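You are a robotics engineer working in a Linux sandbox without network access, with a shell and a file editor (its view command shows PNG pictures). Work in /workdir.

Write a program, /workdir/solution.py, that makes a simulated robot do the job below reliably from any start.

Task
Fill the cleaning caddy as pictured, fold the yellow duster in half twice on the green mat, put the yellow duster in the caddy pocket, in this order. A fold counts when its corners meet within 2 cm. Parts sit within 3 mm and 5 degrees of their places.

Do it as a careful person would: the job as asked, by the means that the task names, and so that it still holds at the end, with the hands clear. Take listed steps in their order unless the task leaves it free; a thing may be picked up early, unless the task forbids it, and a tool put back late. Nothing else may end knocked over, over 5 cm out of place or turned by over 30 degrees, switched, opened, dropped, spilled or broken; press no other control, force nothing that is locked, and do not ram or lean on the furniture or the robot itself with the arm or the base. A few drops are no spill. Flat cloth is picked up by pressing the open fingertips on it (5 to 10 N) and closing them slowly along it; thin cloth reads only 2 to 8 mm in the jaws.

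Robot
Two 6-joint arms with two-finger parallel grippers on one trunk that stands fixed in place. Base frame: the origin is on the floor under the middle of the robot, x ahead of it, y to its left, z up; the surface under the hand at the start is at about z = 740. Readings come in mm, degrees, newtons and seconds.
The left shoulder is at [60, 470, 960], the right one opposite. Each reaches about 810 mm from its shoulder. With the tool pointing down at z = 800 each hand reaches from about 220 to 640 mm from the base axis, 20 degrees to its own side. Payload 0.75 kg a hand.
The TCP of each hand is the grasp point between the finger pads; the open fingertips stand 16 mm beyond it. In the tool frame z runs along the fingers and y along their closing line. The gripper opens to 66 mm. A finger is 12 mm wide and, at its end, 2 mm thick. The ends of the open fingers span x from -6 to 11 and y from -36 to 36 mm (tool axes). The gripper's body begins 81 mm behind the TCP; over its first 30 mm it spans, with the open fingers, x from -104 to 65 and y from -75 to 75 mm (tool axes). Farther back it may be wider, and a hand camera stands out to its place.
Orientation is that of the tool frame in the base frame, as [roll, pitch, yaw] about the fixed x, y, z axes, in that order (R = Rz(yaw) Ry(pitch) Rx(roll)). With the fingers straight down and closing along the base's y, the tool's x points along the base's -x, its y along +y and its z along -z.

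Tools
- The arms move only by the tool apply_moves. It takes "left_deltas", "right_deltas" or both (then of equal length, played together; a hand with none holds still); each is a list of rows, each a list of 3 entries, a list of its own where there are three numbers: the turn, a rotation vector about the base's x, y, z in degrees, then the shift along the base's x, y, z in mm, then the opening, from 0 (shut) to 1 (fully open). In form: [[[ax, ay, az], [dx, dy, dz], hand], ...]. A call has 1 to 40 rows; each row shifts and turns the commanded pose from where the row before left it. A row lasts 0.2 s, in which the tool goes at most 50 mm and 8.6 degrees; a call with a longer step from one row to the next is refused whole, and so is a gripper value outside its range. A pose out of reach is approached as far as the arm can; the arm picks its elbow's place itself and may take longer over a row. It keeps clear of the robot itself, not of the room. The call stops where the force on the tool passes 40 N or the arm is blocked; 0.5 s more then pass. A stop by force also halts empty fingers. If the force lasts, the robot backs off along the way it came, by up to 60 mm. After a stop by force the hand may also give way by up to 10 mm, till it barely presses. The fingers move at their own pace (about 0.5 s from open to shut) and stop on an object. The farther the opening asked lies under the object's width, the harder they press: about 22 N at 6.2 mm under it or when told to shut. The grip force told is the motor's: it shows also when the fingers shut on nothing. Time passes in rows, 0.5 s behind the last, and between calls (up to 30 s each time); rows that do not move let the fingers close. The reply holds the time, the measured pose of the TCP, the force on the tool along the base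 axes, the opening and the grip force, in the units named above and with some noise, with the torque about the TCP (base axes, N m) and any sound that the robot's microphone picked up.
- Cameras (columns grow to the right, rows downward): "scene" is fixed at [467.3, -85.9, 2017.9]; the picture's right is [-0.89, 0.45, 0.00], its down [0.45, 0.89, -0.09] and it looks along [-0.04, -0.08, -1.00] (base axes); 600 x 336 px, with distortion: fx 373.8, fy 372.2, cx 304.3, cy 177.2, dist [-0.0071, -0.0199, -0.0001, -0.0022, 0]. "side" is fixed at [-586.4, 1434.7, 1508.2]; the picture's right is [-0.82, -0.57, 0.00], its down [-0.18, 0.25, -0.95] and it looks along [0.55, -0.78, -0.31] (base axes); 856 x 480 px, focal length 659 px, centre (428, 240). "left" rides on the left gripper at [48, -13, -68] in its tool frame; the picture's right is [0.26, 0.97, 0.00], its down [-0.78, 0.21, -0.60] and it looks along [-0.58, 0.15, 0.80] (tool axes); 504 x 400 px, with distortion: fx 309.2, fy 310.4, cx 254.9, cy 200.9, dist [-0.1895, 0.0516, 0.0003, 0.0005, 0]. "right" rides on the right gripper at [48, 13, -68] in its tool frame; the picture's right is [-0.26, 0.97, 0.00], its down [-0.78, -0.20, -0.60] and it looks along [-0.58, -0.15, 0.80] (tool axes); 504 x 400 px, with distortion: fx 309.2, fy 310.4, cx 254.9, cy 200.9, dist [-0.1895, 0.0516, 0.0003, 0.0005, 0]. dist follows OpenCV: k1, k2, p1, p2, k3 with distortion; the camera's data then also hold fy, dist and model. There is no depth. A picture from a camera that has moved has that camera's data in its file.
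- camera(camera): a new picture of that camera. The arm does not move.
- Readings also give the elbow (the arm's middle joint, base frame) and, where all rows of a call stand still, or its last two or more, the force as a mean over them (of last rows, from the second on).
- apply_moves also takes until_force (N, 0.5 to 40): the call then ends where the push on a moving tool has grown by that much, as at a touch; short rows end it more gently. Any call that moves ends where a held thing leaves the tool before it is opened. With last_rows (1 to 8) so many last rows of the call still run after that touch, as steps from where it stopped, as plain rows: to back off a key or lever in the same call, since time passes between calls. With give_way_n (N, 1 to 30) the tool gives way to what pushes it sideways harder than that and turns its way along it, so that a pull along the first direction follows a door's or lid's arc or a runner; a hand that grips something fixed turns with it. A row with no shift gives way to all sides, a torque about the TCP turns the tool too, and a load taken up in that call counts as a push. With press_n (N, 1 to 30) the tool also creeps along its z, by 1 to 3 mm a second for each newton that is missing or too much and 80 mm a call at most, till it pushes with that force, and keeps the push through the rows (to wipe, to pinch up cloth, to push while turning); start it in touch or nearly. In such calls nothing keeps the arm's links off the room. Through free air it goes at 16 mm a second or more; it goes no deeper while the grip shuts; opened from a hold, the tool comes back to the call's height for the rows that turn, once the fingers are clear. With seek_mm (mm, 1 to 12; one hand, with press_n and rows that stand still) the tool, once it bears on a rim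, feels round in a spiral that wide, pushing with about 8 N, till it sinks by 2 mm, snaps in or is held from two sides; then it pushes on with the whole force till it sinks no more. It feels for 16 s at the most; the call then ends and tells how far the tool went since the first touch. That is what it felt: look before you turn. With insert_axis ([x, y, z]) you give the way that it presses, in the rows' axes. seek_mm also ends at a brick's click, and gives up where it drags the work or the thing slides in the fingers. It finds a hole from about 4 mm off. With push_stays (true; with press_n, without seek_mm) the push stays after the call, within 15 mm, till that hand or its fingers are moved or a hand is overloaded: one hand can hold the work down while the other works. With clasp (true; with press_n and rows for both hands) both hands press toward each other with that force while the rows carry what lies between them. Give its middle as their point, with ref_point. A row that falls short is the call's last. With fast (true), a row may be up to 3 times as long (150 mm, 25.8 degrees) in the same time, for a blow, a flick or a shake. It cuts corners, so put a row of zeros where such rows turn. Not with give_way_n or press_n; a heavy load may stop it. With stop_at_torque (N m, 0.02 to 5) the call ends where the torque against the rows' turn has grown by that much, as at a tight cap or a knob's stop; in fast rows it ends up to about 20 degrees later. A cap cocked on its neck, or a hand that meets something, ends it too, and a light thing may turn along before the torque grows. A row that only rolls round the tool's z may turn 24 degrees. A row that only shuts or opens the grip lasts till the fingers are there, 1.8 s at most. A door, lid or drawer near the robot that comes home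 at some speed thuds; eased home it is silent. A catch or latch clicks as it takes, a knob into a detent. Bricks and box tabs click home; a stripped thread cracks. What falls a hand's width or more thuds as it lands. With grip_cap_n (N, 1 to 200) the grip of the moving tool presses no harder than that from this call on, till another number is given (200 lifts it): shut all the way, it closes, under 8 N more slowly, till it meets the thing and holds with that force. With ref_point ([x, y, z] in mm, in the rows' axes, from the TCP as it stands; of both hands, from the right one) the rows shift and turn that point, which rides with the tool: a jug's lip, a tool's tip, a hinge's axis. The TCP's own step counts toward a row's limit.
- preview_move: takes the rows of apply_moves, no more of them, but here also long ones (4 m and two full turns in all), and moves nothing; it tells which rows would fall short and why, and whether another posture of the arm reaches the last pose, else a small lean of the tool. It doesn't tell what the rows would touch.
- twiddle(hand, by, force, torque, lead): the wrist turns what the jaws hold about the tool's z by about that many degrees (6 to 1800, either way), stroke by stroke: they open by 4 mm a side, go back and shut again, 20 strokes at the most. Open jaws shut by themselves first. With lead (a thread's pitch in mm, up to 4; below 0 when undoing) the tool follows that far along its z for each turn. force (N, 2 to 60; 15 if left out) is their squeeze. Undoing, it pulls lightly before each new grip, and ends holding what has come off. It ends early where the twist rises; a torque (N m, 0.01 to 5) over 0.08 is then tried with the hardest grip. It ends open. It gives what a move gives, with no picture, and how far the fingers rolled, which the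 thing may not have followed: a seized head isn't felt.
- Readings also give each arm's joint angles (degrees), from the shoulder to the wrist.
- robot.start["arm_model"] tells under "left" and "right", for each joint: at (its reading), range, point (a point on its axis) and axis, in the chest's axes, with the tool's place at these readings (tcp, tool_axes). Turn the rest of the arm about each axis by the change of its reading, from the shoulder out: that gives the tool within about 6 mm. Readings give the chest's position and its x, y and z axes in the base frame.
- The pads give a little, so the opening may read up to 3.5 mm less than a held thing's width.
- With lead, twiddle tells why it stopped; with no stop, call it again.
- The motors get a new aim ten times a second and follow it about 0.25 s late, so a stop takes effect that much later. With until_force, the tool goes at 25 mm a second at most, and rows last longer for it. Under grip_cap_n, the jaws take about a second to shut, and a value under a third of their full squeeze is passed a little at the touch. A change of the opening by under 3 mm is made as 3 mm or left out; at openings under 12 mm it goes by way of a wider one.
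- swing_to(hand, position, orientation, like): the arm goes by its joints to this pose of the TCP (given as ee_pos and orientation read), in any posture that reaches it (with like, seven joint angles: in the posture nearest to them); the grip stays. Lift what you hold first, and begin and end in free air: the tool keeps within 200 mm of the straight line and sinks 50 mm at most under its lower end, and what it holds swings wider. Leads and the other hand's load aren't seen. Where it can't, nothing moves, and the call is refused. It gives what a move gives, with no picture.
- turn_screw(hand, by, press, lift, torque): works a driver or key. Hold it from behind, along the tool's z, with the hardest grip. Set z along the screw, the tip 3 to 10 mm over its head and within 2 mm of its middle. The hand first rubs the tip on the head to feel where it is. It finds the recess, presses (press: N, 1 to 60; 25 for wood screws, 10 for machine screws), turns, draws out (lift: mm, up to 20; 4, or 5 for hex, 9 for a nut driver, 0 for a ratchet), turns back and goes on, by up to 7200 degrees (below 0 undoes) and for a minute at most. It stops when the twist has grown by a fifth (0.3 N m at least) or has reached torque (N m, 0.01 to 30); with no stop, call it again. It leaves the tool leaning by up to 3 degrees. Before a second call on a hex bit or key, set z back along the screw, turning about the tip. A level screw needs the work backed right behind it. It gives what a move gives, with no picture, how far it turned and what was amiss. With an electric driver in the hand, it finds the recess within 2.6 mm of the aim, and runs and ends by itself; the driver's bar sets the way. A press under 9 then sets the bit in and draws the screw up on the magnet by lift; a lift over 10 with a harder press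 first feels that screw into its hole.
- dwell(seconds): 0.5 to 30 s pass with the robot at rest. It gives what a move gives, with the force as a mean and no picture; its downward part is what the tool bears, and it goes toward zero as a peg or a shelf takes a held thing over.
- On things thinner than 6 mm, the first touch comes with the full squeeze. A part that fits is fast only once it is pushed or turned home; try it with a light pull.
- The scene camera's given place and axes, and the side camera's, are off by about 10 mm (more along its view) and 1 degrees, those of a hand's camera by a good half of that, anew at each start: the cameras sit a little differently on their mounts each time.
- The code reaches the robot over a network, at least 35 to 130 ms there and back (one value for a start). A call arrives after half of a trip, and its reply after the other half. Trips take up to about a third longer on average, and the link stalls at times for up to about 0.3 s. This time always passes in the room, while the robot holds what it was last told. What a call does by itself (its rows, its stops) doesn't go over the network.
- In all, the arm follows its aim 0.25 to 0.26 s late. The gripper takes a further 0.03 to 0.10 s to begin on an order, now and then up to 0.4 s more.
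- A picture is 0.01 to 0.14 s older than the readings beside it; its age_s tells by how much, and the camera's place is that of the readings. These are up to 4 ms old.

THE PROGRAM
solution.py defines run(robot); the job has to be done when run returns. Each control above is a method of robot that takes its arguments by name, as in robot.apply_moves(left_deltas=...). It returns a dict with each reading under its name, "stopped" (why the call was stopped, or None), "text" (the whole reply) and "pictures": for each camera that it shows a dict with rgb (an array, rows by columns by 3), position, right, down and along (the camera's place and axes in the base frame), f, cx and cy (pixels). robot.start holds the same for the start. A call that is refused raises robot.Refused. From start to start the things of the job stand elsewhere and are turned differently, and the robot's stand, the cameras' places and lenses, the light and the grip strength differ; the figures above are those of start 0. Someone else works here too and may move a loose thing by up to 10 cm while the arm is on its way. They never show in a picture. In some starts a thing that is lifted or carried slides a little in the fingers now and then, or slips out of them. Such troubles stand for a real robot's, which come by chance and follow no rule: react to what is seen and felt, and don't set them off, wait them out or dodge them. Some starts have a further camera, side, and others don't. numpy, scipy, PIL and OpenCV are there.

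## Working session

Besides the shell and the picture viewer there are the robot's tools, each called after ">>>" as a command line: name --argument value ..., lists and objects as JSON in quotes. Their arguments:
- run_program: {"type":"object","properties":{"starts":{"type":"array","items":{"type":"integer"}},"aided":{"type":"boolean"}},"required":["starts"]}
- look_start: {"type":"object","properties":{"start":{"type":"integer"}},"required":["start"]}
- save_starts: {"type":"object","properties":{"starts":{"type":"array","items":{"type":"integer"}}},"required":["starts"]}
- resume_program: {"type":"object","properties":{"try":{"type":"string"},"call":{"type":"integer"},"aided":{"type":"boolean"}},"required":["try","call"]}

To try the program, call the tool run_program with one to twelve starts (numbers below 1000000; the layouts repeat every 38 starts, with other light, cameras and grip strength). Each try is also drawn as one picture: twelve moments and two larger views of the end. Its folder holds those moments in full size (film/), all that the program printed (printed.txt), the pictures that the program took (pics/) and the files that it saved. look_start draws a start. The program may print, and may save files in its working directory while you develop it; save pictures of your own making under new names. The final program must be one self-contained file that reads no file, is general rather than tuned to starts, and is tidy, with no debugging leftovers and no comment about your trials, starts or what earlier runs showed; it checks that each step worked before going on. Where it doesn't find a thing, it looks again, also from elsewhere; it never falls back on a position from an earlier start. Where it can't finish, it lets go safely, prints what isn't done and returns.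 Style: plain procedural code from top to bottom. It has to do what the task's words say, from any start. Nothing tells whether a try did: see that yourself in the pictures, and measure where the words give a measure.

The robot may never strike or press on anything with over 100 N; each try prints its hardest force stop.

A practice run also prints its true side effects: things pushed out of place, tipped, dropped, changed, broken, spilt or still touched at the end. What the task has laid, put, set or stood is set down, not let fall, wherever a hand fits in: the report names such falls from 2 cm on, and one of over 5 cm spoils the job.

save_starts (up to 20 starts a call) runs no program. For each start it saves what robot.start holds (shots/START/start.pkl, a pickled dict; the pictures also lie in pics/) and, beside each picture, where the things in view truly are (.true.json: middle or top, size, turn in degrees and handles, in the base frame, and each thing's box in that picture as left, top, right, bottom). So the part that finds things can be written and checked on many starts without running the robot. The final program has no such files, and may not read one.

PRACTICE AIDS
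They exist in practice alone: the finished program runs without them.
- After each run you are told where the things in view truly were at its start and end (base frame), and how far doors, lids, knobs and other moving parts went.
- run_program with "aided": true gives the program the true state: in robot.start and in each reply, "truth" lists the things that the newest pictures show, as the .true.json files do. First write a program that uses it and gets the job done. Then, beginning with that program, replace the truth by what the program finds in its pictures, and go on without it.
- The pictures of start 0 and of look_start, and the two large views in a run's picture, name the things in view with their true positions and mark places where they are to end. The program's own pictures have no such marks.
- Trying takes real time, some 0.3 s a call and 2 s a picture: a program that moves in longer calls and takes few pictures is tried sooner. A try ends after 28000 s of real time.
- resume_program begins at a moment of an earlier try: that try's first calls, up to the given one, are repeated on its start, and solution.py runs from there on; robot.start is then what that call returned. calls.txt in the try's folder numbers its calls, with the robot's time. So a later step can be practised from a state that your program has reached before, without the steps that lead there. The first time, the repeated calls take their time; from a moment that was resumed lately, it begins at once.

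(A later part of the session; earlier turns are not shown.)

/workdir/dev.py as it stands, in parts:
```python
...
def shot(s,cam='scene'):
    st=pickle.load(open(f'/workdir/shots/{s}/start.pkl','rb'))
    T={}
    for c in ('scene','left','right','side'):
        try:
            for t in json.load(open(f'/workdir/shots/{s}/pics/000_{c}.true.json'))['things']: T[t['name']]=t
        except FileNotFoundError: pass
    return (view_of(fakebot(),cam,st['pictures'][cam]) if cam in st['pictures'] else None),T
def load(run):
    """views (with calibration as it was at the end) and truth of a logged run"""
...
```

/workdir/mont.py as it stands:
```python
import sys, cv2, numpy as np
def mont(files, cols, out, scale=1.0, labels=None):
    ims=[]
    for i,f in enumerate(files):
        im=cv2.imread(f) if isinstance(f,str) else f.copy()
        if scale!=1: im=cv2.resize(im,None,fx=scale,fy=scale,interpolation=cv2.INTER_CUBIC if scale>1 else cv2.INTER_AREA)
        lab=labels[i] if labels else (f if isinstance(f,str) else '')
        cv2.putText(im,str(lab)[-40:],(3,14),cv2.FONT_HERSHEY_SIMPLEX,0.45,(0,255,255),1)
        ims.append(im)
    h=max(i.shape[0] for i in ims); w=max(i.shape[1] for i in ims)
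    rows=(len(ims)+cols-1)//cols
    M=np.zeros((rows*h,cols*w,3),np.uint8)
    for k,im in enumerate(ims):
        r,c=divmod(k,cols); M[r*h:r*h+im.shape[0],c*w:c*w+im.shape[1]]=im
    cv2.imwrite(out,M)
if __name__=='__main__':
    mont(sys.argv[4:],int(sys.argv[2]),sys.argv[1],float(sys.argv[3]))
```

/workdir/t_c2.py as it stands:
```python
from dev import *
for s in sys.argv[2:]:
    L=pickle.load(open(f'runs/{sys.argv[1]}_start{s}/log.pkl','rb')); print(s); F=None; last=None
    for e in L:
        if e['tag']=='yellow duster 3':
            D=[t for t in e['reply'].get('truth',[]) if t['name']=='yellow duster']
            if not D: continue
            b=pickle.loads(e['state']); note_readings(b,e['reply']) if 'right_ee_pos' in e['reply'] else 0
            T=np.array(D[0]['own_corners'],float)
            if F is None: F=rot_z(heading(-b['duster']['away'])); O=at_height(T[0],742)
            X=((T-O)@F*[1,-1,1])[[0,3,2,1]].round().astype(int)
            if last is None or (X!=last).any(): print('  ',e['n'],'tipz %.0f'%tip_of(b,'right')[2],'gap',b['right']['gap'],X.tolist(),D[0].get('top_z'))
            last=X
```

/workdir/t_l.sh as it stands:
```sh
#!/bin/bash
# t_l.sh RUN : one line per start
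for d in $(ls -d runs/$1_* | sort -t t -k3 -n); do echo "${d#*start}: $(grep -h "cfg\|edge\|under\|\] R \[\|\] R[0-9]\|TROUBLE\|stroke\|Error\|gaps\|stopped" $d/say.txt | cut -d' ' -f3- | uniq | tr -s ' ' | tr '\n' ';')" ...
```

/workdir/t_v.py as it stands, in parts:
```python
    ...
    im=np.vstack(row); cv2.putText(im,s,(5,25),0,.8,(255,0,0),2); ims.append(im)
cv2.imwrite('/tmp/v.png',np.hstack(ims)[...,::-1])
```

>>> run_program --starts '[3,155,162,154,170,175,2,1,7,19,22,9]' --aided true

```text
start 3: the program ran to its end; ended at 209 s after 67 calls; force stops 0; side effects: none; picture: runs/057_start3/film.png
truly, at the start (base frame, mm): cleaning caddy middle [471.0, -455.0, 753.0], turned 103.0 degrees; contact spray can middle [559.0, 207.0, 792.0], turned -19.0 degrees; key polish bottle middle [347.0, 202.0, 788.0], turned 78.0 degrees; swab tube middle [651.0, 319.0, 782.0], turned 174.0 degrees; key brush middle [601.0, 141.0, 786.0], turned 38.0 degrees; head cleaner bottle middle [280.0, 218.0, 775.0], turned 117.0 degrees; fader grease pot middle [336.0, 336.0, 763.0], turned -179.0 degrees; dust blower middle [642.0, 230.0, 794.0], turned -72.0 degrees; cleaning cassette box middle [528.0, 308.0, 773.0], turned -57.0 degrees; screen wipes pack middle [411.0, 190.0, 770.0], turned -113.0 degrees; yellow duster middle [470.0, -66.0, 743.0], its own corners [[320.0, 75.0, 743.0], [328.0, -206.0, 744.0], [612.0, -202.0, 743.0], [603.0, 79.0, 743.0]], 100% lying open; green mat top [460.0, -85.0, 742.0], turned -90.0 degrees; caddy pocket top [543.0, -438.0, 746.0], turned 103.0 degrees; modular synth middle [490.0, 805.0, 772.0], turned -90.0 degrees; yellow patch plug middle [387.0, 634.0, 745.0], turned -176.0 degrees; yellow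 patch plug middle [343.0, 634.0, 745.0], turned -177.0 degrees
truly, at the end (base frame, mm): cleaning caddy middle [471.0, -455.0, 753.0], turned 103.0 degrees; contact spray can middle [559.0, 207.0, 792.0], turned -19.0 degrees; key polish bottle middle [347.0, 202.0, 788.0], turned 78.0 degrees; swab tube middle [651.0, 319.0, 782.0], turned 174.0 degrees; key brush middle [601.0, 141.0, 786.0], turned 38.0 degrees; head cleaner bottle middle [280.0, 218.0, 775.0], turned 117.0 degrees; fader grease pot middle [336.0, 336.0, 763.0], turned -179.0 degrees; dust blower middle [642.0, 230.0, 794.0], turned -72.0 degrees; cleaning cassette box middle [528.0, 308.0, 773.0], turned -57.0 degrees; screen wipes pack middle [411.0, 190.0, 770.0], turned -113.0 degrees; yellow duster middle [536.0, -445.0, 752.0], its own corners [[498.0, -359.0, 747.0], [541.0, -472.0, 752.0], [483.0, -366.0, 747.0], [496.0, -365.0, 748.0]], 26% lying open; green mat top [460.0, -85.0, 742.0], turned -90.0 degrees; caddy pocket top [543.0, -438.0, 746.0], turned 103.0 degrees; yellow patch plug middle [343.0, 634.0, 745.0], turned -177.0 degrees; yellow patch plug middle [387.0, 634.0, 745.0], turned -176.0 degrees; yellow patch lead middle [365.0, 537.0, 742.0]
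Mishap: the duster's lowest layer was not caught

start 155: the program ran to its end; ended at 171 s after 47 calls; force stops 0; side effects: none; picture: runs/057_start155/film.png
truly, at the start (base frame, mm): cleaning caddy middle [472.0, -455.0, 753.0], turned 103.0 degrees; contact spray can middle [559.0, 207.0, 792.0], turned -19.0 degrees; key polish bottle middle [347.0, 202.0, 788.0], turned 78.0 degrees; swab tube middle [651.0, 319.0, 782.0], turned 174.0 degrees; key brush middle [601.0, 141.0, 786.0], turned 38.0 degrees; head cleaner bottle middle [280.0, 218.0, 775.0], turned 117.0 degrees; fader grease pot middle [336.0, 336.0, 763.0], turned -179.0 degrees; dust blower middle [642.0, 230.0, 794.0], turned -72.0 degrees; cleaning cassette box middle [528.0, 308.0, 773.0], turned -57.0 degrees; screen wipes pack middle [411.0, 190.0, 770.0], turned -113.0 degrees; yellow duster middle [470.0, -66.0, 743.0], its own corners [[320.0, 75.0, 743.0], [328.0, -206.0, 744.0], [612.0, -202.0, 743.0], [603.0, 79.0, 743.0]], 100% lying open; green mat top [460.0, -85.0, 742.0], turned -90.0 degrees; caddy pocket top [543.0, -438.0, 746.0], turned 103.0 degrees; caddy leaflet middle [738.0, -78.0, 873.0], turned -91.0 degrees
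truly, at the end (base frame, mm): cleaning caddy middle [472.0, -455.0, 753.0], turned 103.0 degrees; contact spray can middle [559.0, 207.0, 792.0], turned -19.0 degrees; key polish bottle middle [347.0, 202.0, 788.0], turned 78.0 degrees; swab tube middle [651.0, 319.0, 782.0], turned 174.0 degrees; key brush middle [601.0, 141.0, 786.0], turned 38.0 degrees; head cleaner bottle middle [280.0, 218.0, 775.0], turned 117.0 degrees; fader grease pot middle [336.0, 336.0, 763.0], turned -179.0 degrees; dust blower middle [642.0, 230.0, 794.0], turned -72.0 degrees; cleaning cassette box middle [528.0, 308.0, 773.0], turned -57.0 degrees; screen wipes pack middle [411.0, 190.0, 770.0], turned -113.0 degrees; yellow duster middle [561.0, -443.0, 754.0], its own corners [[509.0, -369.0, 750.0], [486.0, -392.0, 752.0], [480.0, -391.0, 749.0], [482.0, -394.0, 747.0]], 28% lying open; green mat top [460.0, -85.0, 742.0], turned -90.0 degrees; caddy pocket top [543.0, -438.0, 746.0], turned 103.0 degrees; yellow patch plug middle [343.0, 634.0, 745.0], turned -177.0 degrees; yellow patch plug middle [387.0, 634.0, 745.0], turned -176.0 degrees; yellow patch lead middle [365.0, 537.0, 742.0]

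start 162: the program ran to its end; ended at 174 s after 49 calls; force stops 0; side effects: none; picture: runs/057_start162/film.png
truly, at the start (base frame, mm): cleaning caddy middle [443.0, -311.0, 753.0], turned -96.0 degrees; contact spray can middle [368.0, 250.0, 792.0], turned 6.0 degrees; key polish bottle middle [639.0, 492.0, 788.0], turned -37.0 degrees; swab tube middle [292.0, 253.0, 782.0], turned 145.0 degrees; key brush middle [758.0, 355.0, 786.0], turned -107.0 degrees; head cleaner bottle middle [435.0, 260.0, 775.0], turned 7.0 degrees; fader grease pot middle [651.0, 317.0, 763.0], turned -16.0 degrees; dust blower middle [539.0, 456.0, 794.0], turned 82.0 degrees; cleaning cassette box middle [513.0, 307.0, 773.0], turned -86.0 degrees; screen wipes pack middle [394.0, 375.0, 770.0], turned -65.0 degrees; yellow duster middle [479.0, 5.0, 743.0], its own corners [[324.0, 141.0, 743.0], [342.0, -139.0, 744.0], [625.0, -126.0, 743.0], [607.0, 154.0, 743.0]], 100% lying open; green mat top [460.0, 15.0, 742.0], turned -90.0 degrees; caddy pocket top [370.0, -304.0, 746.0], turned -96.0 degrees; yellow patch plug middle [343.0, 734.0, 745.0], turned -177.0 degrees; yellow patch plug middle [387.0, 734.0, 745.0], turned -176.0 degrees; yellow patch lead middle [365.0, 637.0, 742.0]
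truly, at the end (base frame, mm): cleaning caddy middle [443.0, -311.0, 753.0], turned -96.0 degrees; contact spray can middle [368.0, 250.0, 792.0], turned 6.0 degrees; key polish bottle middle [639.0, 492.0, 788.0], turned -37.0 degrees; swab tube middle [292.0, 253.0, 782.0], turned 145.0 degrees; key brush middle [758.0, 355.0, 786.0], turned -107.0 degrees; head cleaner bottle middle [435.0, 260.0, 775.0], turned 7.0 degrees; fader grease pot middle [651.0, 317.0, 763.0], turned -16.0 degrees; dust blower middle [539.0, 456.0, 794.0], turned 82.0 degrees; cleaning cassette box middle [513.0, 307.0, 773.0], turned -86.0 degrees; screen wipes pack middle [394.0, 375.0, 770.0], turned -65.0 degrees; yellow duster middle [381.0, -300.0, 752.0], its own corners [[326.0, -230.0, 747.0], [319.0, -234.0, 753.0], [315.0, -229.0, 750.0], [321.0, -231.0, 748.0]], 26% lying open; green mat top [460.0, 15.0, 742.0], turned -90.0 degrees; caddy pocket top [370.0, -304.0, 746.0], turned -96.0 degrees; yellow patch lead middle [365.0, 637.0, 742.0]; yellow patch plug middle [343.0, 734.0, 745.0], turned -177.0 degrees; yellow patch plug middle [387.0, 734.0, 745.0], turned -176.0 degrees

start 154: the program ran to its end; ended at 178 s after 58 calls; force stops 1, the hardest at 40 N; side effects: care cloth is still touched; picture: runs/057_start154/film.png
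truly, at the start (base frame, mm): cleaning caddy middle [475.0, -413.0, 753.0], turned 97.0 degrees; contact spray can middle [777.0, 230.0, 792.0], turned 134.0 degrees; key polish bottle middle [531.0, 404.0, 788.0], turned -45.0 degrees; swab tube middle [747.0, 389.0, 782.0], turned 0.0 degrees; key brush middle [536.0, 268.0, 786.0], turned 174.0 degrees; head cleaner bottle middle [594.0, 229.0, 775.0], turned -6.0 degrees; fader grease pot middle [611.0, 324.0, 763.0], turned 71.0 degrees; dust blower middle [357.0, 399.0, 794.0], turned 70.0 degrees; cleaning cassette box middle [460.0, 236.0, 773.0], turned -110.0 degrees; screen wipes pack middle [439.0, 324.0, 770.0], turned 158.0 degrees; yellow duster middle [511.0, -36.0, 743.0], its own corners [[354.0, 98.0, 743.0], [376.0, -182.0, 744.0], [659.0, -165.0, 743.0], [637.0, 115.0, 743.0]], 100% lying open; green mat top [510.0, -35.0, 742.0], turned -90.0 degrees; caddy pocket top [548.0, -404.0, 746.0], turned 97.0 degrees; yellow patch plug middle [393.0, 684.0, 745.0], turned -177.0 degrees; yellow patch plug middle [437.0, 684.0, 745.0], turned -176.0 degrees; yellow patch lead middle [415.0, 587.0, 742.0]
truly, at the end (base frame, mm): cleaning caddy middle [475.0, -413.0, 753.0], turned 97.0 degrees; contact spray can middle [777.0, 230.0, 792.0], turned 134.0 degrees; key polish bottle middle [531.0, 404.0, 788.0], turned -45.0 degrees; swab tube middle [747.0, 389.0, 782.0], turned 0.0 degrees; key brush middle [536.0, 268.0, 786.0], turned 174.0 degrees; head cleaner bottle middle [594.0, 229.0, 775.0], turned -6.0 degrees; fader grease pot middle [611.0, 324.0, 763.0], turned 71.0 degrees; dust blower middle [357.0, 399.0, 794.0], turned 70.0 degrees; cleaning cassette box middle [460.0, 236.0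, 773.0], turned -110.0 degrees; screen wipes pack middle [439.0, 324.0, 770.0], turned 158.0 degrees; yellow duster middle [424.0, -136.0, 748.0], its own corners [[357.0, -78.0, 743.0], [358.0, -74.0, 756.0], [353.0, -72.0, 743.0], [351.0, -81.0, 743.0]], 26% lying open; green mat top [510.0, -35.0, 742.0], turned -90.0 degrees; caddy pocket top [548.0, -404.0, 746.0], turned 97.0 degrees; yellow patch plug middle [393.0, 684.0, 745.0], turned -177.0 degrees; yellow patch lead middle [415.0, 587.0, 742.0]; yellow patch plug middle [437.0, 684.0, 745.0], turned -176.0 degrees
Mishap: the duster's lowest layer was not caught
Mishap: stopped in row 11 (right hand): the force on the tool passed its limit at 40 N (the readings are from after the stop); the commanded pose is now the measured one

start 170: the program ran to its end; ended at 185 s after 56 calls; force stops 0; side effects: none; picture: runs/057_start170/film.png
truly, at the start (base frame, mm): cleaning caddy middle [494.0, -403.0, 754.0], turned -173.0 degrees; contact spray can middle [699.0, 207.0, 792.0], turned -84.0 degrees; key polish bottle middle [694.0, 271.0, 788.0], turned -34.0 degrees; swab tube middle [631.0, 362.0, 782.0], turned -159.0 degrees; key brush middle [514.0, 349.0, 786.0], turned -107.0 degrees; head cleaner bottle middle [459.0, 350.0, 775.0], turned -42.0 degrees; fader grease pot middle [371.0, 222.0, 763.0], turned 136.0 degrees; dust blower middle [486.0, 217.0, 794.0], turned -28.0 degrees; cleaning cassette box middle [312.0, 327.0, 773.0], turned -48.0 degrees; screen wipes pack middle [600.0, 292.0, 770.0], turned 99.0 degrees; yellow duster middle [461.0, -36.0, 743.0], its own corners [[304.0, 98.0, 743.0], [326.0, -182.0, 744.0], [609.0, -165.0, 743.0], [587.0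, 115.0, 743.0]], 100% lying open; green mat top [460.0, -35.0, 742.0], turned -90.0 degrees; caddy pocket top [485.0, -330.0, 747.0], turned -173.0 degrees; caddy leaflet middle [745.0, -44.0, 873.0], turned -91.0 degrees; orange patch lead middle [455.0, 512.0, 742.0]; purple patch lead middle [545.0, 512.0, 742.0]
truly, at the end (base frame, mm): cleaning caddy middle [494.0, -403.0, 754.0], turned -173.0 degrees; contact spray can middle [699.0, 207.0, 792.0], turned -84.0 degrees; key polish bottle middle [694.0, 271.0, 788.0], turned -34.0 degrees; swab tube middle [631.0, 362.0, 782.0], turned -159.0 degrees; key brush middle [514.0, 349.0, 786.0], turned -107.0 degrees; head cleaner bottle middle [459.0, 350.0, 775.0], turned -42.0 degrees; fader grease pot middle [371.0, 222.0, 763.0], turned 136.0 degrees; dust blower middle [486.0, 217.0, 794.0], turned -28.0 degrees; cleaning cassette box middle [312.0, 327.0, 773.0], turned -48.0 degrees; screen wipes pack middle [600.0, 292.0, 770.0], turned 99.0 degrees; yellow duster middle [387.0, -122.0, 749.0], its own corners [[318.0, -57.0, 743.0], [311.0, -96.0, 752.0], [311.0, -76.0, 748.0], [316.0, -71.0, 745.0]], 26% lying open; green mat top [460.0, -35.0, 742.0], turned -90.0 degrees; caddy pocket top [485.0, -330.0, 747.0], turned -173.0 degrees; yellow patch plug middle [343.0, 684.0, 745.0], turned -177.0 degrees; yellow patch lead middle [365.0, 587.0, 742.0]; yellow patch plug middle [387.0, 684.0, 745.0], turned -176.0 degrees
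Mishap: the duster's lowest layer was not caught
Mishap: the duster's lowest layer was not caught

start 175: the program ran to its end; ended at 187 s after 58 calls; force stops 0; side effects: none; picture: runs/057_start175/film.png
truly, at the start (base frame, mm): cleaning caddy middle [445.0, -397.0, 753.0], turned -88.0 degrees; contact spray can middle [428.0, 225.0, 792.0], turned -55.0 degrees; key polish bottle middle [324.0, 210.0, 788.0], turned 58.0 degrees; swab tube middle [487.0, 259.0, 782.0], turned 95.0 degrees; key brush middle [703.0, 208.0, 786.0], turned 179.0 degrees; head cleaner bottle middle [582.0, 425.0, 775.0], turned -60.0 degrees; fader grease pot middle [584.0, 343.0, 763.0], turned -160.0 degrees; dust blower middle [583.0, 219.0, 794.0], turned -102.0 degrees; cleaning cassette box middle [376.0, 317.0, 773.0], turned -55.0 degrees; screen wipes pack middle [254.0, 311.0, 770.0], turned -109.0 degrees; yellow duster middle [406.0, -12.0, 743.0], its own corners [[254.0, 127.0, 743.0], [266.0, -154.0, 744.0], [550.0, -146.0, 743.0], [537.0, 135.0, 743.0]], 100% lying open; green mat top [410.0, -35.0, 742.0], turned -90.0 degrees; caddy pocket top [371.0, -400.0, 746.0], turned -88.0 degrees; caddy leaflet middle [694.0, -47.0, 873.0], turned -91.0 degrees; orange patch lead middle [405.0, 512.0, 742.0]
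truly, at the end (base frame, mm): cleaning caddy middle [445.0, -397.0, 753.0], turned -88.0 degrees; contact spray can middle [428.0, 225.0, 792.0], turned -55.0 degrees; key polish bottle middle [324.0, 210.0, 788.0], turned 58.0 degrees; swab tube middle [487.0, 259.0, 782.0], turned 95.0 degrees; key brush middle [703.0, 208.0, 786.0], turned 179.0 degrees; head cleaner bottle middle [582.0, 425.0, 775.0], turned -60.0 degrees; fader grease pot middle [584.0, 343.0, 763.0], turned -160.0 degrees; dust blower middle [583.0, 219.0, 794.0], turned -102.0 degrees; cleaning cassette box middle [376.0, 317.0, 773.0], turned -55.0 degrees; screen wipes pack middle [254.0, 311.0, 770.0], turned -109.0 degrees; yellow duster middle [360.0, -134.0, 752.0], its own corners [[296.0, -96.0, 743.0], [274.0, -109.0, 763.0], [268.0, -108.0, 749.0], [284.0, -107.0, 743.0]], 26% lying open; green mat top [410.0, -35.0, 742.0], turned -90.0 degrees; caddy pocket top [371.0, -400.0, 746.0], turned -88.0 degrees; yellow patch lead middle [315.0, 587.0, 742.0]; orange patch plug middle [383.0, 609.0, 745.0], turned -177.0 degrees; orange patch lead middle [405.0, 512.0, 742.0]
Mishap: the duster's lowest layer was not caught
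Mishap: the duster's lowest layer was not caught

start 2: the program ran to its end; ended at 185 s after 53 calls; force stops 1, the hardest at 40 N; side effects: care cloth is still touched; picture: runs/057_start2/film.png
truly, at the start (base frame, mm): cleaning caddy middle [476.0, -413.0, 753.0], turned 97.0 degrees; contact spray can middle [777.0, 230.0, 792.0], turned 134.0 degrees; key polish bottle middle [531.0, 404.0, 788.0], turned -45.0 degrees; swab tube middle [747.0, 389.0, 782.0], turned 0.0 degrees; key brush middle [536.0, 268.0, 786.0], turned 174.0 degrees; head cleaner bottle middle [593.0, 230.0, 775.0], turned -6.0 degrees; fader grease pot middle [611.0, 324.0, 763.0], turned 71.0 degrees; dust blower middle [357.0, 399.0, 794.0], turned 70.0 degrees; cleaning cassette box middle [460.0, 236.0, 773.0], turned -110.0 degrees; screen wipes pack middle [439.0, 324.0, 770.0], turned 158.0 degrees; yellow duster middle [511.0, -36.0, 743.0], its own corners [[354.0, 98.0, 743.0], [376.0, -182.0, 744.0], [659.0, -165.0, 743.0], [637.0, 115.0, 743.0]], 100% lying open; green mat top [510.0, -35.0, 742.0], turned -90.0 degrees; caddy pocket top [548.0, -403.0, 746.0], turned 97.0 degrees; yellow patch plug middle [393.0, 684.0, 745.0], turned -177.0 degrees; yellow patch plug middle [437.0, 684.0, 745.0], turned -176.0 degrees; yellow patch lead middle [415.0, 587.0, 742.0]
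truly, at the end (base frame, mm): cleaning caddy middle [476.0, -413.0, 753.0], turned 97.0 degrees; contact spray can middle [777.0, 230.0, 792.0], turned 134.0 degrees; key polish bottle middle [531.0, 404.0, 788.0], turned -45.0 degrees; swab tube middle [747.0, 389.0, 782.0], turned 0.0 degrees; key brush middle [536.0, 268.0, 786.0], turned 174.0 degrees; head cleaner bottle middle [593.0, 230.0, 775.0], turned -6.0 degrees; fader grease pot middle [611.0, 324.0, 763.0], turned 71.0 degrees; dust blower middle [357.0, 399.0, 794.0], turned 70.0 degrees; cleaning cassette box middle [460.0, 236.0, 773.0], turned -110.0 degrees; screen wipes pack middle [439.0, 324.0, 770.0], turned 158.0 degrees; yellow duster middle [421.0, -135.0, 748.0], its own corners [[341.0, -90.0, 743.0], [337.0, -101.0, 754.0], [333.0, -98.0, 745.0], [336.0, -100.0, 743.0]], 26% lying open; green mat top [510.0, -35.0, 742.0], turned -90.0 degrees; caddy pocket top [548.0, -403.0, 746.0], turned 97.0 degrees; yellow patch plug middle [393.0, 684.0, 745.0], turned -177.0 degrees; yellow patch lead middle [415.0, 587.0, 742.0]; yellow patch plug middle [437.0, 684.0, 745.0], turned -176.0 degrees
Mishap: the duster's lowest layer was not caught
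Mishap: stopped in row 11 (right hand): the force on the tool passed its limit at 40 N (the readings are from after the stop); the commanded pose is now the measured one

start 1: the program ran to its end; ended at 179 s after 55 calls; force stops 1, the hardest at 40 N; side effects: none; picture: runs/057_start1/film.png
truly, at the start (base frame, mm): cleaning caddy middle [454.0, -427.0, 753.0], turned 91.0 degrees; contact spray can middle [535.0, 214.0, 792.0], turned -46.0 degrees; key polish bottle middle [466.0, 107.0, 788.0], turned 100.0 degrees; swab tube middle [693.0, 181.0, 782.0], turned 66.0 degrees; key brush middle [515.0, 309.0, 786.0], turned 68.0 degrees; head cleaner bottle middle [622.0, 248.0, 775.0], turned 74.0 degrees; fader grease pot middle [319.0, 132.0, 763.0], turned -145.0 degrees; dust blower middle [622.0, 160.0, 794.0], turned 43.0 degrees; cleaning cassette box middle [337.0, 254.0, 773.0], turned -65.0 degrees; screen wipes pack middle [390.0, 117.0, 770.0], turned 102.0 degrees; yellow duster middle [461.0, -136.0, 743.0], its own corners [[304.0, -2.0, 743.0], [326.0, -282.0, 744.0], [609.0, -265.0, 743.0], [587.0, 15.0, 743.0]], 100% lying open; green mat top [460.0, -135.0, 742.0], turned -90.0 degrees; caddy pocket top [527.0, -427.0, 746.0], turned 91.0 degrees; yellow patch plug middle [387.0, 584.0, 745.0], turned -176.0 degrees; yellow patch plug middle [343.0, 584.0, 745.0], turned -177.0 degrees; modular synth middle [490.0, 755.0, 772.0], turned -90.0 degrees
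truly, at the end (base frame, mm): cleaning caddy middle [454.0, -427.0, 753.0], turned 91.0 degrees; contact spray can middle [535.0, 214.0, 792.0], turned -46.0 degrees; key polish bottle middle [466.0, 107.0, 788.0], turned 100.0 degrees; swab tube middle [693.0, 181.0, 782.0], turned 66.0 degrees; key brush middle [515.0, 309.0, 786.0], turned 68.0 degrees; head cleaner bottle middle [622.0, 248.0, 775.0], turned 74.0 degrees; fader grease pot middle [319.0, 132.0, 763.0], turned -145.0 degrees; dust blower middle [622.0, 160.0, 794.0], turned 43.0 degrees; cleaning cassette box middle [337.0, 254.0, 773.0], turned -65.0 degrees; screen wipes pack middle [390.0, 117.0, 770.0], turned 102.0 degrees; yellow duster middle [352.0, -133.0, 749.0], its own corners [[292.0, -66.0, 743.0], [281.0, -76.0, 762.0], [270.0, -92.0, 750.0], [300.0, -106.0, 744.0]], 27% lying open; green mat top [460.0, -135.0, 742.0], turned -90.0 degrees; caddy pocket top [527.0, -427.0, 746.0], turned 91.0 degrees; yellow patch plug middle [343.0, 584.0, 745.0], turned -177.0 degrees; yellow patch plug middle [387.0, 584.0, 745.0], turned -176.0 degrees; yellow patch lead middle [365.0, 487.0, 742.0]
Mishap: stopped in row 10 (right hand): the force on the tool passed its limit at 40 N (the readings are from after the stop); the commanded pose is now the measured one
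Mishap: the duster's lowest layer was not caught

start 7: the program ran to its end; ended at 172 s after 53 calls; force stops 0; side effects: none; picture: runs/057_start7/film.png
truly, at the start (base frame, mm): cleaning caddy middle [473.0, -357.0, 753.0], turned -84.0 degrees; contact spray can middle [543.0, 362.0, 792.0], turned 81.0 degrees; key polish bottle middle [475.0, 301.0, 788.0], turned -53.0 degrees; swab tube middle [368.0, 369.0, 782.0], turned -47.0 degrees; key brush middle [684.0, 293.0, 786.0], turned 179.0 degrees; head cleaner bottle middle [593.0, 316.0, 775.0], turned 91.0 degrees; fader grease pot middle [294.0, 228.0, 763.0], turned -141.0 degrees; dust blower middle [317.0, 438.0, 794.0], turned -31.0 degrees; cleaning cassette box middle [452.0, 413.0, 773.0], turned -81.0 degrees; screen wipes pack middle [392.0, 285.0, 770.0], turned 8.0 degrees; yellow duster middle [481.0, 5.0, 743.0], its own corners [[325.0, 140.0, 743.0], [345.0, -140.0, 744.0], [628.0, -125.0, 743.0], [608.0, 155.0, 743.0]], 100% lying open; green mat top [460.0, 15.0, 742.0], turned -90.0 degrees; caddy pocket top [400.0, -365.0, 746.0], turned -84.0 degrees
truly, at the end (base frame, mm): cleaning caddy middle [473.0, -357.0, 753.0], turned -84.0 degrees; contact spray can middle [543.0, 362.0, 792.0], turned 81.0 degrees; key polish bottle middle [475.0, 301.0, 788.0], turned -53.0 degrees; swab tube middle [368.0, 369.0, 782.0], turned -47.0 degrees; key brush middle [684.0, 293.0, 786.0], turned 179.0 degrees; head cleaner bottle middle [593.0, 316.0, 775.0], turned 91.0 degrees; fader grease pot middle [294.0, 228.0, 763.0], turned -141.0 degrees; dust blower middle [317.0, 438.0, 794.0], turned -31.0 degrees; cleaning cassette box middle [452.0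, 413.0, 773.0], turned -81.0 degrees; screen wipes pack middle [392.0, 285.0, 770.0], turned 8.0 degrees; yellow duster middle [403.0, -379.0, 757.0], its own corners [[348.0, -406.0, 749.0], [339.0, -310.0, 751.0], [331.0, -311.0, 749.0], [337.0, -315.0, 747.0]], 25% lying open; green mat top [460.0, 15.0, 742.0], turned -90.0 degrees; caddy pocket top [400.0, -365.0, 746.0], turned -84.0 degrees; yellow patch lead middle [365.0, 637.0, 742.0]; yellow patch plug middle [343.0, 734.0, 745.0], turned -177.0 degrees; yellow patch plug middle [387.0, 734.0, 745.0], turned -176.0 degrees

start 19: the program ran to its end; ended at 176 s after 54 calls; force stops 0; side effects: none; picture: runs/057_start19/film.png
truly, at the start (base frame, mm): cleaning caddy middle [528.0, -528.0, 753.0], turned -82.0 degrees; contact spray can middle [281.0, 149.0, 792.0], turned 72.0 degrees; key polish bottle middle [514.0, 255.0, 788.0], turned 165.0 degrees; swab tube middle [446.0, 125.0, 782.0], turned 69.0 degrees; key brush middle [517.0, 108.0, 786.0], turned 135.0 degrees; head cleaner bottle middle [569.0, 129.0, 775.0], turned 9.0 degrees; fader grease pot middle [626.0, 246.0, 763.0], turned -4.0 degrees; dust blower middle [378.0, 120.0, 794.0], turned -99.0 degrees; cleaning cassette box middle [456.0, 211.0, 773.0], turned -86.0 degrees; screen wipes pack middle [404.0, 190.0, 770.0], turned -125.0 degrees; yellow duster middle [454.0, -145.0, 743.0], its own corners [[304.0, -3.0, 743.0], [311.0, -284.0, 744.0], [595.0, -282.0, 743.0], [588.0, -1.0, 743.0]], 100% lying open; green mat top [460.0, -135.0, 742.0], turned -90.0 degrees; caddy pocket top [455.0, -538.0, 746.0], turned -82.0 degrees; yellow patch plug middle [387.0, 584.0, 745.0], turned -176.0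 degrees; yellow patch plug middle [343.0, 584.0, 745.0], turned -177.0 degrees; modular synth middle [490.0, 755.0, 772.0], turned -90.0 degrees
truly, at the end (base frame, mm): cleaning caddy middle [528.0, -528.0, 753.0], turned -82.0 degrees; contact spray can middle [281.0, 149.0, 792.0], turned 72.0 degrees; key polish bottle middle [514.0, 255.0, 788.0], turned 165.0 degrees; swab tube middle [446.0, 125.0, 782.0], turned 69.0 degrees; key brush middle [517.0, 108.0, 786.0], turned 135.0 degrees; head cleaner bottle middle [569.0, 129.0, 775.0], turned 9.0 degrees; fader grease pot middle [626.0, 246.0, 763.0], turned -4.0 degrees; dust blower middle [378.0, 120.0, 794.0], turned -99.0 degrees; cleaning cassette box middle [456.0, 211.0, 773.0], turned -86.0 degrees; screen wipes pack middle [404.0, 190.0, 770.0], turned -125.0 degrees; yellow duster middle [470.0, -542.0, 752.0], its own corners [[403.0, -478.0, 747.0], [399.0, -484.0, 756.0], [396.0, -483.0, 747.0], [401.0, -484.0, 747.0]], 27% lying open; green mat top [460.0, -135.0, 742.0], turned -90.0 degrees; caddy pocket top [455.0, -538.0, 746.0], turned -82.0 degrees; yellow patch plug middle [343.0, 584.0, 745.0], turned -177.0 degrees; yellow patch plug middle [387.0, 584.0, 745.0], turned -176.0 degrees; yellow patch lead middle [365.0, 487.0, 742.0]

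start 22: the program ran to its end; ended at 181 s after 54 calls; force stops 1, the hardest at 45 N; side effects: care cloth is still touched; picture: runs/057_start22/film.png
truly, at the start (base frame, mm): cleaning caddy middle [495.0, -355.0, 753.0], turned -76.0 degrees; contact spray can middle [596.0, 337.0, 792.0], turned 48.0 degrees; key polish bottle middle [492.0, 408.0, 788.0], turned -14.0 degrees; swab tube middle [599.0, 433.0, 782.0], turned 35.0 degrees; key brush middle [703.0, 279.0, 786.0], turned 42.0 degrees; head cleaner bottle middle [428.0, 326.0, 775.0], turned -176.0 degrees; fader grease pot middle [308.0, 259.0, 763.0], turned -23.0 degrees; dust blower middle [685.0, 468.0, 794.0], turned 156.0 degrees; cleaning cassette box middle [297.0, 394.0, 773.0], turned -74.0 degrees; screen wipes pack middle [517.0, 243.0, 770.0], turned -168.0 degrees; yellow duster middle [448.0, 44.0, 743.0], its own corners [[297.0, 185.0, 743.0], [307.0, -96.0, 744.0], [590.0, -92.0, 743.0], [581.0, 189.0, 743.0]], 100% lying open; green mat top [460.0, 15.0, 742.0], turned -90.0 degrees; caddy pocket top [423.0, -374.0, 746.0], turned -76.0 degrees; yellow patch plug middle [343.0, 734.0, 745.0], turned -177.0 degrees; yellow patch plug middle [387.0, 734.0, 745.0], turned -176.0 degrees; yellow patch lead middle [365.0, 637.0, 742.0]
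truly, at the end (base frame, mm): cleaning caddy middle [495.0, -355.0, 753.0], turned -76.0 degrees; contact spray can middle [596.0, 337.0, 792.0], turned 48.0 degrees; key polish bottle middle [492.0, 408.0, 788.0], turned -14.0 degrees; swab tube middle [599.0, 433.0, 782.0], turned 35.0 degrees; key brush middle [703.0, 279.0, 786.0], turned 42.0 degrees; head cleaner bottle middle [428.0, 326.0, 775.0], turned -176.0 degrees; fader grease pot middle [308.0, 259.0, 763.0], turned -23.0 degrees; dust blower middle [685.0, 468.0, 794.0], turned 156.0 degrees; cleaning cassette box middle [297.0, 394.0, 773.0], turned -74.0 degrees; screen wipes pack middle [517.0, 243.0, 770.0], turned -168.0 degrees; yellow duster middle [374.0, -90.0, 748.0], its own corners [[294.0, -49.0, 743.0], [293.0, -48.0, 749.0], [285.0, -52.0, 745.0], [287.0, -57.0, 744.0]], 27% lying open; green mat top [460.0, 15.0, 742.0], turned -90.0 degrees; caddy pocket top [423.0, -374.0, 746.0], turned -76.0 degrees; yellow patch lead middle [365.0, 637.0, 742.0]; yellow patch plug middle [343.0, 734.0, 745.0], turned -177.0 degrees; yellow patch plug middle [387.0, 734.0, 745.0], turned -176.0 degrees
Mishap: the duster's lowest layer was not caught
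Mishap: stopped in row 10 (right hand): the force on the tool passed its limit at 45 N (the readings are from after the stop); the commanded pose is now the measured one

start 9: the program ran to its end; ended at 181 s after 56 calls; force stops 1, the hardest at 40 N; side effects: care cloth is still touched; picture: runs/057_start9/film.png
truly, at the start (base frame, mm): cleaning caddy middle [548.0, -442.0, 753.0], turned 100.0 degrees; contact spray can middle [321.0, 179.0, 792.0], turned 97.0 degrees; key polish bottle middle [556.0, 334.0, 788.0], turned 69.0 degrees; swab tube middle [721.0, 346.0, 782.0], turned -73.0 degrees; key brush middle [720.0, 283.0, 786.0], turned -155.0 degrees; head cleaner bottle middle [601.0, 258.0, 775.0], turned 149.0 degrees; fader grease pot middle [306.0, 303.0, 763.0], turned 7.0 degrees; dust blower middle [519.0, 171.0, 794.0], turned -111.0 degrees; cleaning cassette box middle [453.0, 266.0, 773.0], turned -44.0 degrees; screen wipes pack middle [298.0, 122.0, 771.0], turned -138.0 degrees; yellow duster middle [438.0, -76.0, 743.0], its own corners [[281.0, 58.0, 743.0], [303.0, -223.0, 744.0], [587.0, -204.0, 743.0], [564.0, 76.0, 743.0]], 100% lying open; green mat top [460.0, -85.0, 742.0], turned -90.0 degrees; caddy pocket top [621.0, -429.0, 746.0], turned 100.0 degrees; yellow patch plug middle [343.0, 634.0, 745.0], turned -177.0 degrees; yellow patch plug middle [387.0, 634.0, 745.0], turned -176.0 degrees; modular synth middle [490.0, 805.0, 772.0], turned -90.0 degrees
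truly, at the end (base frame, mm): cleaning caddy middle [548.0, -442.0, 753.0], turned 100.0 degrees; contact spray can middle [321.0, 179.0, 792.0], turned 97.0 degrees; key polish bottle middle [556.0, 334.0, 788.0], turned 69.0 degrees; swab tube middle [721.0, 346.0, 782.0], turned -73.0 degrees; key brush middle [720.0, 283.0, 786.0], turned -155.0 degrees; head cleaner bottle middle [601.0, 258.0, 775.0], turned 149.0 degrees; fader grease pot middle [306.0, 303.0, 763.0], turned 7.0 degrees; dust blower middle [519.0, 171.0, 794.0], turned -111.0 degrees; cleaning cassette box middle [453.0, 266.0, 773.0], turned -44.0 degrees; screen wipes pack middle [298.0, 122.0, 771.0], turned -138.0 degrees; yellow duster middle [372.0, -136.0, 748.0], its own corners [[302.0, -81.0, 743.0], [299.0, -83.0, 754.0], [292.0, -86.0, 743.0], [294.0, -92.0, 743.0]], 27% lying open; green mat top [460.0, -85.0, 742.0], turned -90.0 degrees; caddy pocket top [621.0, -429.0, 746.0], turned 100.0 degrees; yellow patch plug middle [343.0, 634.0, 745.0], turned -177.0 degrees; yellow patch plug middle [387.0, 634.0, 745.0], turned -176.0 degrees; yellow patch lead middle [365.0, 537.0, 742.0]
Mishap: the duster's lowest layer was not caught
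Mishap: stopped in row 10 (right hand): the force on the tool passed its limit at 40 N (the readings are from after the stop); the commanded pose is now the measured one
```

```bash
cd /workdir; ./t_l.sh 057 | sed 's/gaps [0-9.]* [0-9.]*;R1/R1/; s/stopped in row[^;]*;/;/g; s/under [0-9]* [0-9]* //g' | cut -c1-300; for d in runs/057_*; do echo "${d#*start} $(grep -h 'spoke\|plan3' $d/say.txt | cut -d' ' -f3- | tr '\n' ' ') $(grep -h overhang $d/say.txt | tail -1 | sed 's/.*overhang//')"; done
```

```text
3: cfg 0;R1 [ 5 -3] [-5 -2];edge 3.0;gaps 3.6 1.9;R [ 6 11 4] [-8 0 -2] z749 max 11;gaps 6.7;[ 1. 99. 99. 92.];TROUBLE the duster's lowest layer was not caught;R [ -6 4 -64] [ -4 0 -97] z749 max 118;gaps 5.0;[ 87. 34. 115. 99.];R3 [ 0 13 -71] [ -6 -11 -98] z752 max 121;
7: cfg 0;R1 [ 2 -3] [-7 -3];edge 3.5;gaps 4.8 2.0;R [10 13 6] [-8 -2 -5] z749 max 14;gaps 6.4;[67. 91. 78. 64.];R3 [-6 -1 -9] [91 97 96] z751 max 97
170: cfg 0;R1 [ 3 -2] [-7 -4];edge 4.0;gaps 3.1 1.9;R [ 7 11 6] [-5 -3 -6] z750 max 12;gaps 6.8;[ 1. 87. 69. 65.];TROUBLE the duster's lowest layer was not caught;R [-1 7 2] [-6 -4 -5] z748 max 8;gaps 4.8;[88. 85. 83. 83.];TROUBLE the duster's lowest layer was not caught;
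19: cfg 1;R1 [ 8 -3] [ 1 -2];edge -4.5;gaps 3.1 1.9;R [ 3 11 4] [-4 -5 -5] z749 max 12;gaps 11.0;[ 88. 104. 107. 92.];R3 [2 7 4] [-6 -4 -6] z756 max 12
155: cfg 1;R1 [ 4 -3] [-3 -3];edge -1.0;gaps 5.6 2.0;R [ 9 12 5] [-6 -6 -9] z749 max 14;gaps 10.9;[ 78. 102. 103. 95.];R3 [30 31 26] [-22 -18 -20] z752 max 37
175: cfg 1;R1 [ 3 -3] [-6 -3];edge 3.5;gaps 3.3 2.0;R [ 7 11 5] [-4 2 -5] z749 max 12;gaps 6.9;[ 1. 105. 88. 88.];TROUBLE the duster's lowest layer was not caught;R [11 16 12] [ -7 -5 -11] z765 max 27;gaps 6.3;[ 91. 104. 87. 81.];TROUBLE the duster's lowest layer was not caught;
2: cfg 2;R1 [ 3 -3] [-6 -2];edge 3.5;gaps 3.3 2.0;R [ 6 12 7] [-2 -4 -8] z749 max 13;gaps 7.9;[48. 90. 74. 58.];TROUBLE the duster's lowest layer was not caught;R [6 6 0] [-7 -2 -3] z750 max 10;pinch stopped ; the commanded pose is now the measured one;TROUBLE ; the commanded pose is now the measure
22: cfg 2;R1 [ 2 -2] [-5 -4];edge 3.0;gaps 5.4 1.9;R [ 8 12 6] [-5 -2 -5] z749 max 13;gaps 3.7;[75. 93. 85. 83.];TROUBLE the duster's lowest layer was not caught;R [ 8 8 -2] [-5 1 3] z748 max 14;pinch stopped ; the commanded pose is now the measured one;TROUBLE ; the commanded pose is now the measur
162: cfg 2;R1 [ 6 -3] [-7 -3];edge 1.0;pinch stopped ; the commanded pose is now the measured one;gaps 4.8 1.8;R [4 9 1] [-4 3 -1] z749 max 9;gaps 5.0;[67. 92. 78. 72.];R3 [ 5 11 7] [-1 0 -4] z753 max 11
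1: cfg 3;R1 [11 -2] [-5 -1];edge -1.0;gaps 6.7 3.9;R [ 7 10 0] [-9 -2 -2] z749 max 12;pinch stopped ; the commanded pose is now the measured one;TROUBLE ; the commanded pose is now the measured one;R [ 6 10 4] [-9 1 -1] z751 max 11;gaps 4.5;[ 11. 110. 77. 71.];TROUBLE the duster's lowest layer was n
9: cfg 3;R1 [ 5 -3] [-7 -2];edge 1.0;gaps 6.4 1.9;R [6 9 3] [-5 1 -3] z749 max 10;gaps 3.8;[ 83. 105. 90. 89.];TROUBLE the duster's lowest layer was not caught;R [8 8 3] [-9 -1 3] z755 max 18;pinch stopped ; the commanded pose is now the measured one;TROUBLE ; the commanded pose is now the measured 
154: cfg 3;R1 [ 3 -3] [-6 -2];edge 2.5;gaps 3.1 2.0;R [5 9 6] [ -5 0 -10] z749 max 13;gaps 5.1;[ 78. 100. 86. 81.];TROUBLE the duster's lowest layer was not caught;R [ 6 3 -5] [-3 8 7] z753 max 17;pinch stopped ; the commanded pose is now the measured one;TROUBLE ; the commanded pose is now the meas
1 spoke 37 -42 plan3 [-179.   15.    0.    0.] spoke 35 -46 plan3 [-179.   15.    0.    0.]   291
154 spoke 36 -39 plan3 [-173.   15.    0.    0.] spoke 28 -54 plan3 [-173.   20.    0.    0.]   259
155 spoke 35 30 plan3 [103.  25.   0.   0.]   1
162 spoke 30 10 plan3 [-187.   15.    0.    0.]   -6
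170 spoke 29 -12 plan3 [97. 25.  0.  0.] spoke 22 -25 plan3 [97. 25.  0.  0.]   203
175 spoke 33 38 plan3 [92. 25.  0.  0.] spoke 30 35 plan3 [92. 25.  0.  0.]   262
19 spoke 34 33 plan3 [98. 25.  0.  0.]   -3
2 spoke 29 8 plan3 [-173.   15.    0.    0.] spoke 16 22 plan3 [-173.   20.    0.    0.]   275
22 spoke 28 12 plan3 [-167.   10.    0.    0.] spoke 16 27 plan3 [-167.   10.    0.    0.]   272
3 spoke 29 -14 plan3 [103.  25.   0.   0.] spoke 21 -36 plan3 [103.  25.   0.   0.]   320
7 spoke 30 -15 plan3 [96. 25.  0.  0.]   2
9 spoke 35 -39 plan3 [-170.   20.    0.    0.] spoke 25 -46 plan3 [-170.   25.    0.    0.]   310
```

```bash
cd /workdir && python3 t_c2.py 057 162 2 22 154 9 1 | cut -c1-150; cat > t_v4.py <<'EOF'
from dev import *
ims=[]
for s in sys.argv[2:]:
    L=pickle.load(open(f'runs/{sys.argv[1]}_start{s}/log.pkl','rb'))
    E=[e for e in L if e['tag']=='yellow duster 3' and e['call']=='camera' and 'right' in e['reply']['pictures']]
    im=E[0]['reply']['pictures']['right']['rgb'].copy()
    cv2.putText(im,s,(5,25),0,.8,(255,0,0),2); ims.append(im)
n=(len(ims)+1)//2
cv2.imwrite('/tmp/v.png',np.vstack([np.hstack(ims[:n]),np.hstack(ims[-n:])])[...,::-1])
EOF
python3 t_v4.py 057 162 2 22 154 9 1
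```

```text
162
   37 tipz 786 gap 52.8 [[0, 0, 1], [4, -4, 2], [9, 3, 4], [1, -1, 7]] 767.0
   40 tipz 745 gap 5.0 [[-10, -3, 1], [-4, -12, 1], [-1, -10, 1], [-12, -4, 29]] 778.0
   41 tipz 814 gap 3.2 [[-25, -11, 67], [-24, -12, 72], [-24, -1, 78], [-42, 4, 92]] 846.0
   43 tipz 918 gap 3.2 [[-46, -238, 177], [-46, -236, 182], [-67, -217, 186], [-117, -230, 200]] 950.0
   44 tipz 776 gap 3.2 [[37, -216, 5], [40, -216, 6], [44, -205, 18], [36, -200, 42]] 806.0
   45 tipz 777 gap 66.0 [[30, -191, 5], [35, -191, 6], [40, -187, 8], [38, -193, 11]] 771.0
2
   35 tipz 785 gap 52.8 [[0, 0, 1], [6, -2, 2], [12, -4, 4], [7, -8, 7]] 767.0
   38 tipz 745 gap 7.9 [[-11, 1, 1], [-2, -11, 1], [3, -12, 7], [-3, -11, 27]] 773.0
   39 tipz 815 gap 4.6 [[-6, -35, 48], [-9, -42, 58], [-9, -29, 74], [-19, -24, 90]] 846.0
   40 tipz 815 gap 4.6 [[-6, -35, 48], [-9, -42, 58], [-9, -29, 74], [-19, -23, 90]] 846.0
   41 tipz 753 gap 4.8 [[11, -19, 1], [11, -32, 1], [12, -31, 2], [2, -18, 32]] 784.0
   42 tipz 753 gap 66.0 [[11, -10, 1], [17, -18, 1], [17, -12, 3], [11, -13, 8]] 770.0
   52 tipz 744 gap 22.4 [[14, -4, 1], [22, -13, 1], [24, -10, 3], [21, -13, 13]] 772.0
   53 tipz 744 gap 25.3 [[14, -4, 1], [22, -12, 1], [24, -9, 3], [21, -13, 12]] 772.0
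22
   33 tipz 786 gap 52.8 [[0, 0, 1], [8, -5, 2], [12, -2, 4], [6, -5, 7]] 768.0
   38 tipz 746 gap 3.7 [[-5, -10, 15], [1, -15, 18], [5, -13, 24], [0, -14, 26]] 780.0
   39 tipz 814 gap 3.7 [[-21, -12, 75], [-18, -19, 83], [-13, -15, 85], [-23, -12, 93]] 854.0
   41 tipz 754 gap 3.7 [[4, -14, 20], [6, -27, 29], [10, -22, 30], [-9, -11, 40]] 790.0
   42 tipz 756 gap 65.9 [[12, -10, 1], [19, -16, 1], [20, -9, 3], [10, -6, 6]] 767.0
   53 tipz 743 gap 36.3 [[14, -6, 1], [23, -11, 2], [23, -6, 3], [14, -5, 7]] 767.0
154
   39 tipz 784 gap 52.8 [[0, 0, 1], [5, -5, 2], [9, 0, 4], [6, -10, 7]] 765.0
   42 tipz 745 gap 5.1 [[-15, -8, 1], [-11, -11, 2], [-7, -6, 6], [-36, -4, 35]] 777.0
   43 tipz 814 gap 4.6 [[-40, -25, 78], [-34, -27, 81], [-33, -22, 86], [-62, -20, 100]] 843.0
   45 tipz 753 gap 4.8 [[-14, -12, 12], [-16, -11, 16], [-14, -4, 22], [-37, -4, 42]] 784.0
   46 tipz 754 gap 66.0 [[-7, 0, 1], [-1, -1, 1], [-6, 9, 1], [-13, 5, 11]] 768.0
   57 tipz 743 gap 22.9 [[-6, 1, 1], [2, 1, 1], [-3, 9, 1], [-7, 5, 14]] 766.0
   58 tipz 744 gap 22.9 [[-6, 2, 1], [1, 1, 1], [-4, 9, 1], [-8, 6, 14]] 766.0
9
   34 tipz 786 gap 52.8 [[0, 0, 1], [6, -5, 2], [9, 1, 4], [3, -3, 7]] 771.0
   38 tipz 745 gap 3.8 [[-17, -10, 14], [-8, -21, 10], [-9, -7, 14], [-33, -6, 39]] 781.0
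   39 tipz 816 gap 3.8 [[-39, -26, 83], [-33, -38, 89], [-33, -26, 90], [-69, -25, 105]] 847.0
   41 tipz 752 gap 3.8 [[-13, -12, 14], [-10, -23, 20], [-10, -11, 21], [-36, -6, 45]] 787.0
   42 tipz 751 gap 65.9 [[-3, -2, 1], [6, -11, 1], [5, -3, 1], [-1, 1, 13]] 766.0
   50 tipz 748 gap 53.1 [[-4, 0, 1], [6, -9, 1], [6, -1, 1], [0, 1, 13]] 766.0
   52 tipz 751 gap 53.1 [[-4, 0, 1], [7, -8, 1], [6, -1, 1], [-1, 1, 12]] 766.0
   54 tipz 749 gap 53.1 [[-3, 0, 1], [7, -8, 1], [7, -1, 1], [-1, 1, 12]] 766.0
   55 tipz 744 gap 31.7 [[-1, 4, 1], [11, -4, 2], [10, 2, 2], [3, 3, 14]] 767.0
   56 tipz 745 gap 34.9 [[-1, 4, 1], [10, -4, 1], [10, 2, 1], [2, 3, 12]] 766.0
1
   34 tipz 786 gap 52.9 [[0, 0, 1], [7, -9, 2], [10, -2, 3], [0, -2, 7]] 766.0
   38 tipz 743 gap 28.0 [[15, -1, 1], [21, -13, 5], [23, -7, 6], [13, -5, 16]] 766.0
   39 tipz 744 gap 30.8 [[15, -1, 1], [21, -12, 5], [24, -5, 5], [14, -5, 13]] 766.0
   40 tipz 745 gap 26.0 [[9, 0, 1], [13, -10, 2], [19, -3, 1], [13, -4, 17]] 767.0
   41 tipz 816 gap 26.3 [[9, 1, 1], [15, -7, 2], [19, 2, 3], [14, 0, 9]] 767.0
   49 tipz 745 gap 4.5 [[-9, -11, 7], [-8, -24, 3], [0, -15, 6], [-26, -8, 45]] 787.0
   50 tipz 816 gap 4.5 [[-4, 5, 11], [-29, -35, 71], [-26, -27, 77], [-64, -30, 110]] 852.0
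   52 tipz 753 gap 4.5 [[-11, 14, 7], [-10, -24, 12], [-2, -15, 17], [-32, -8, 52]] 794.0
   53 tipz 751 gap 66.1 [[1, 17, 1], [7, -23, 2], [31, 0, 8], [15, 12, 20]] 769.0
```

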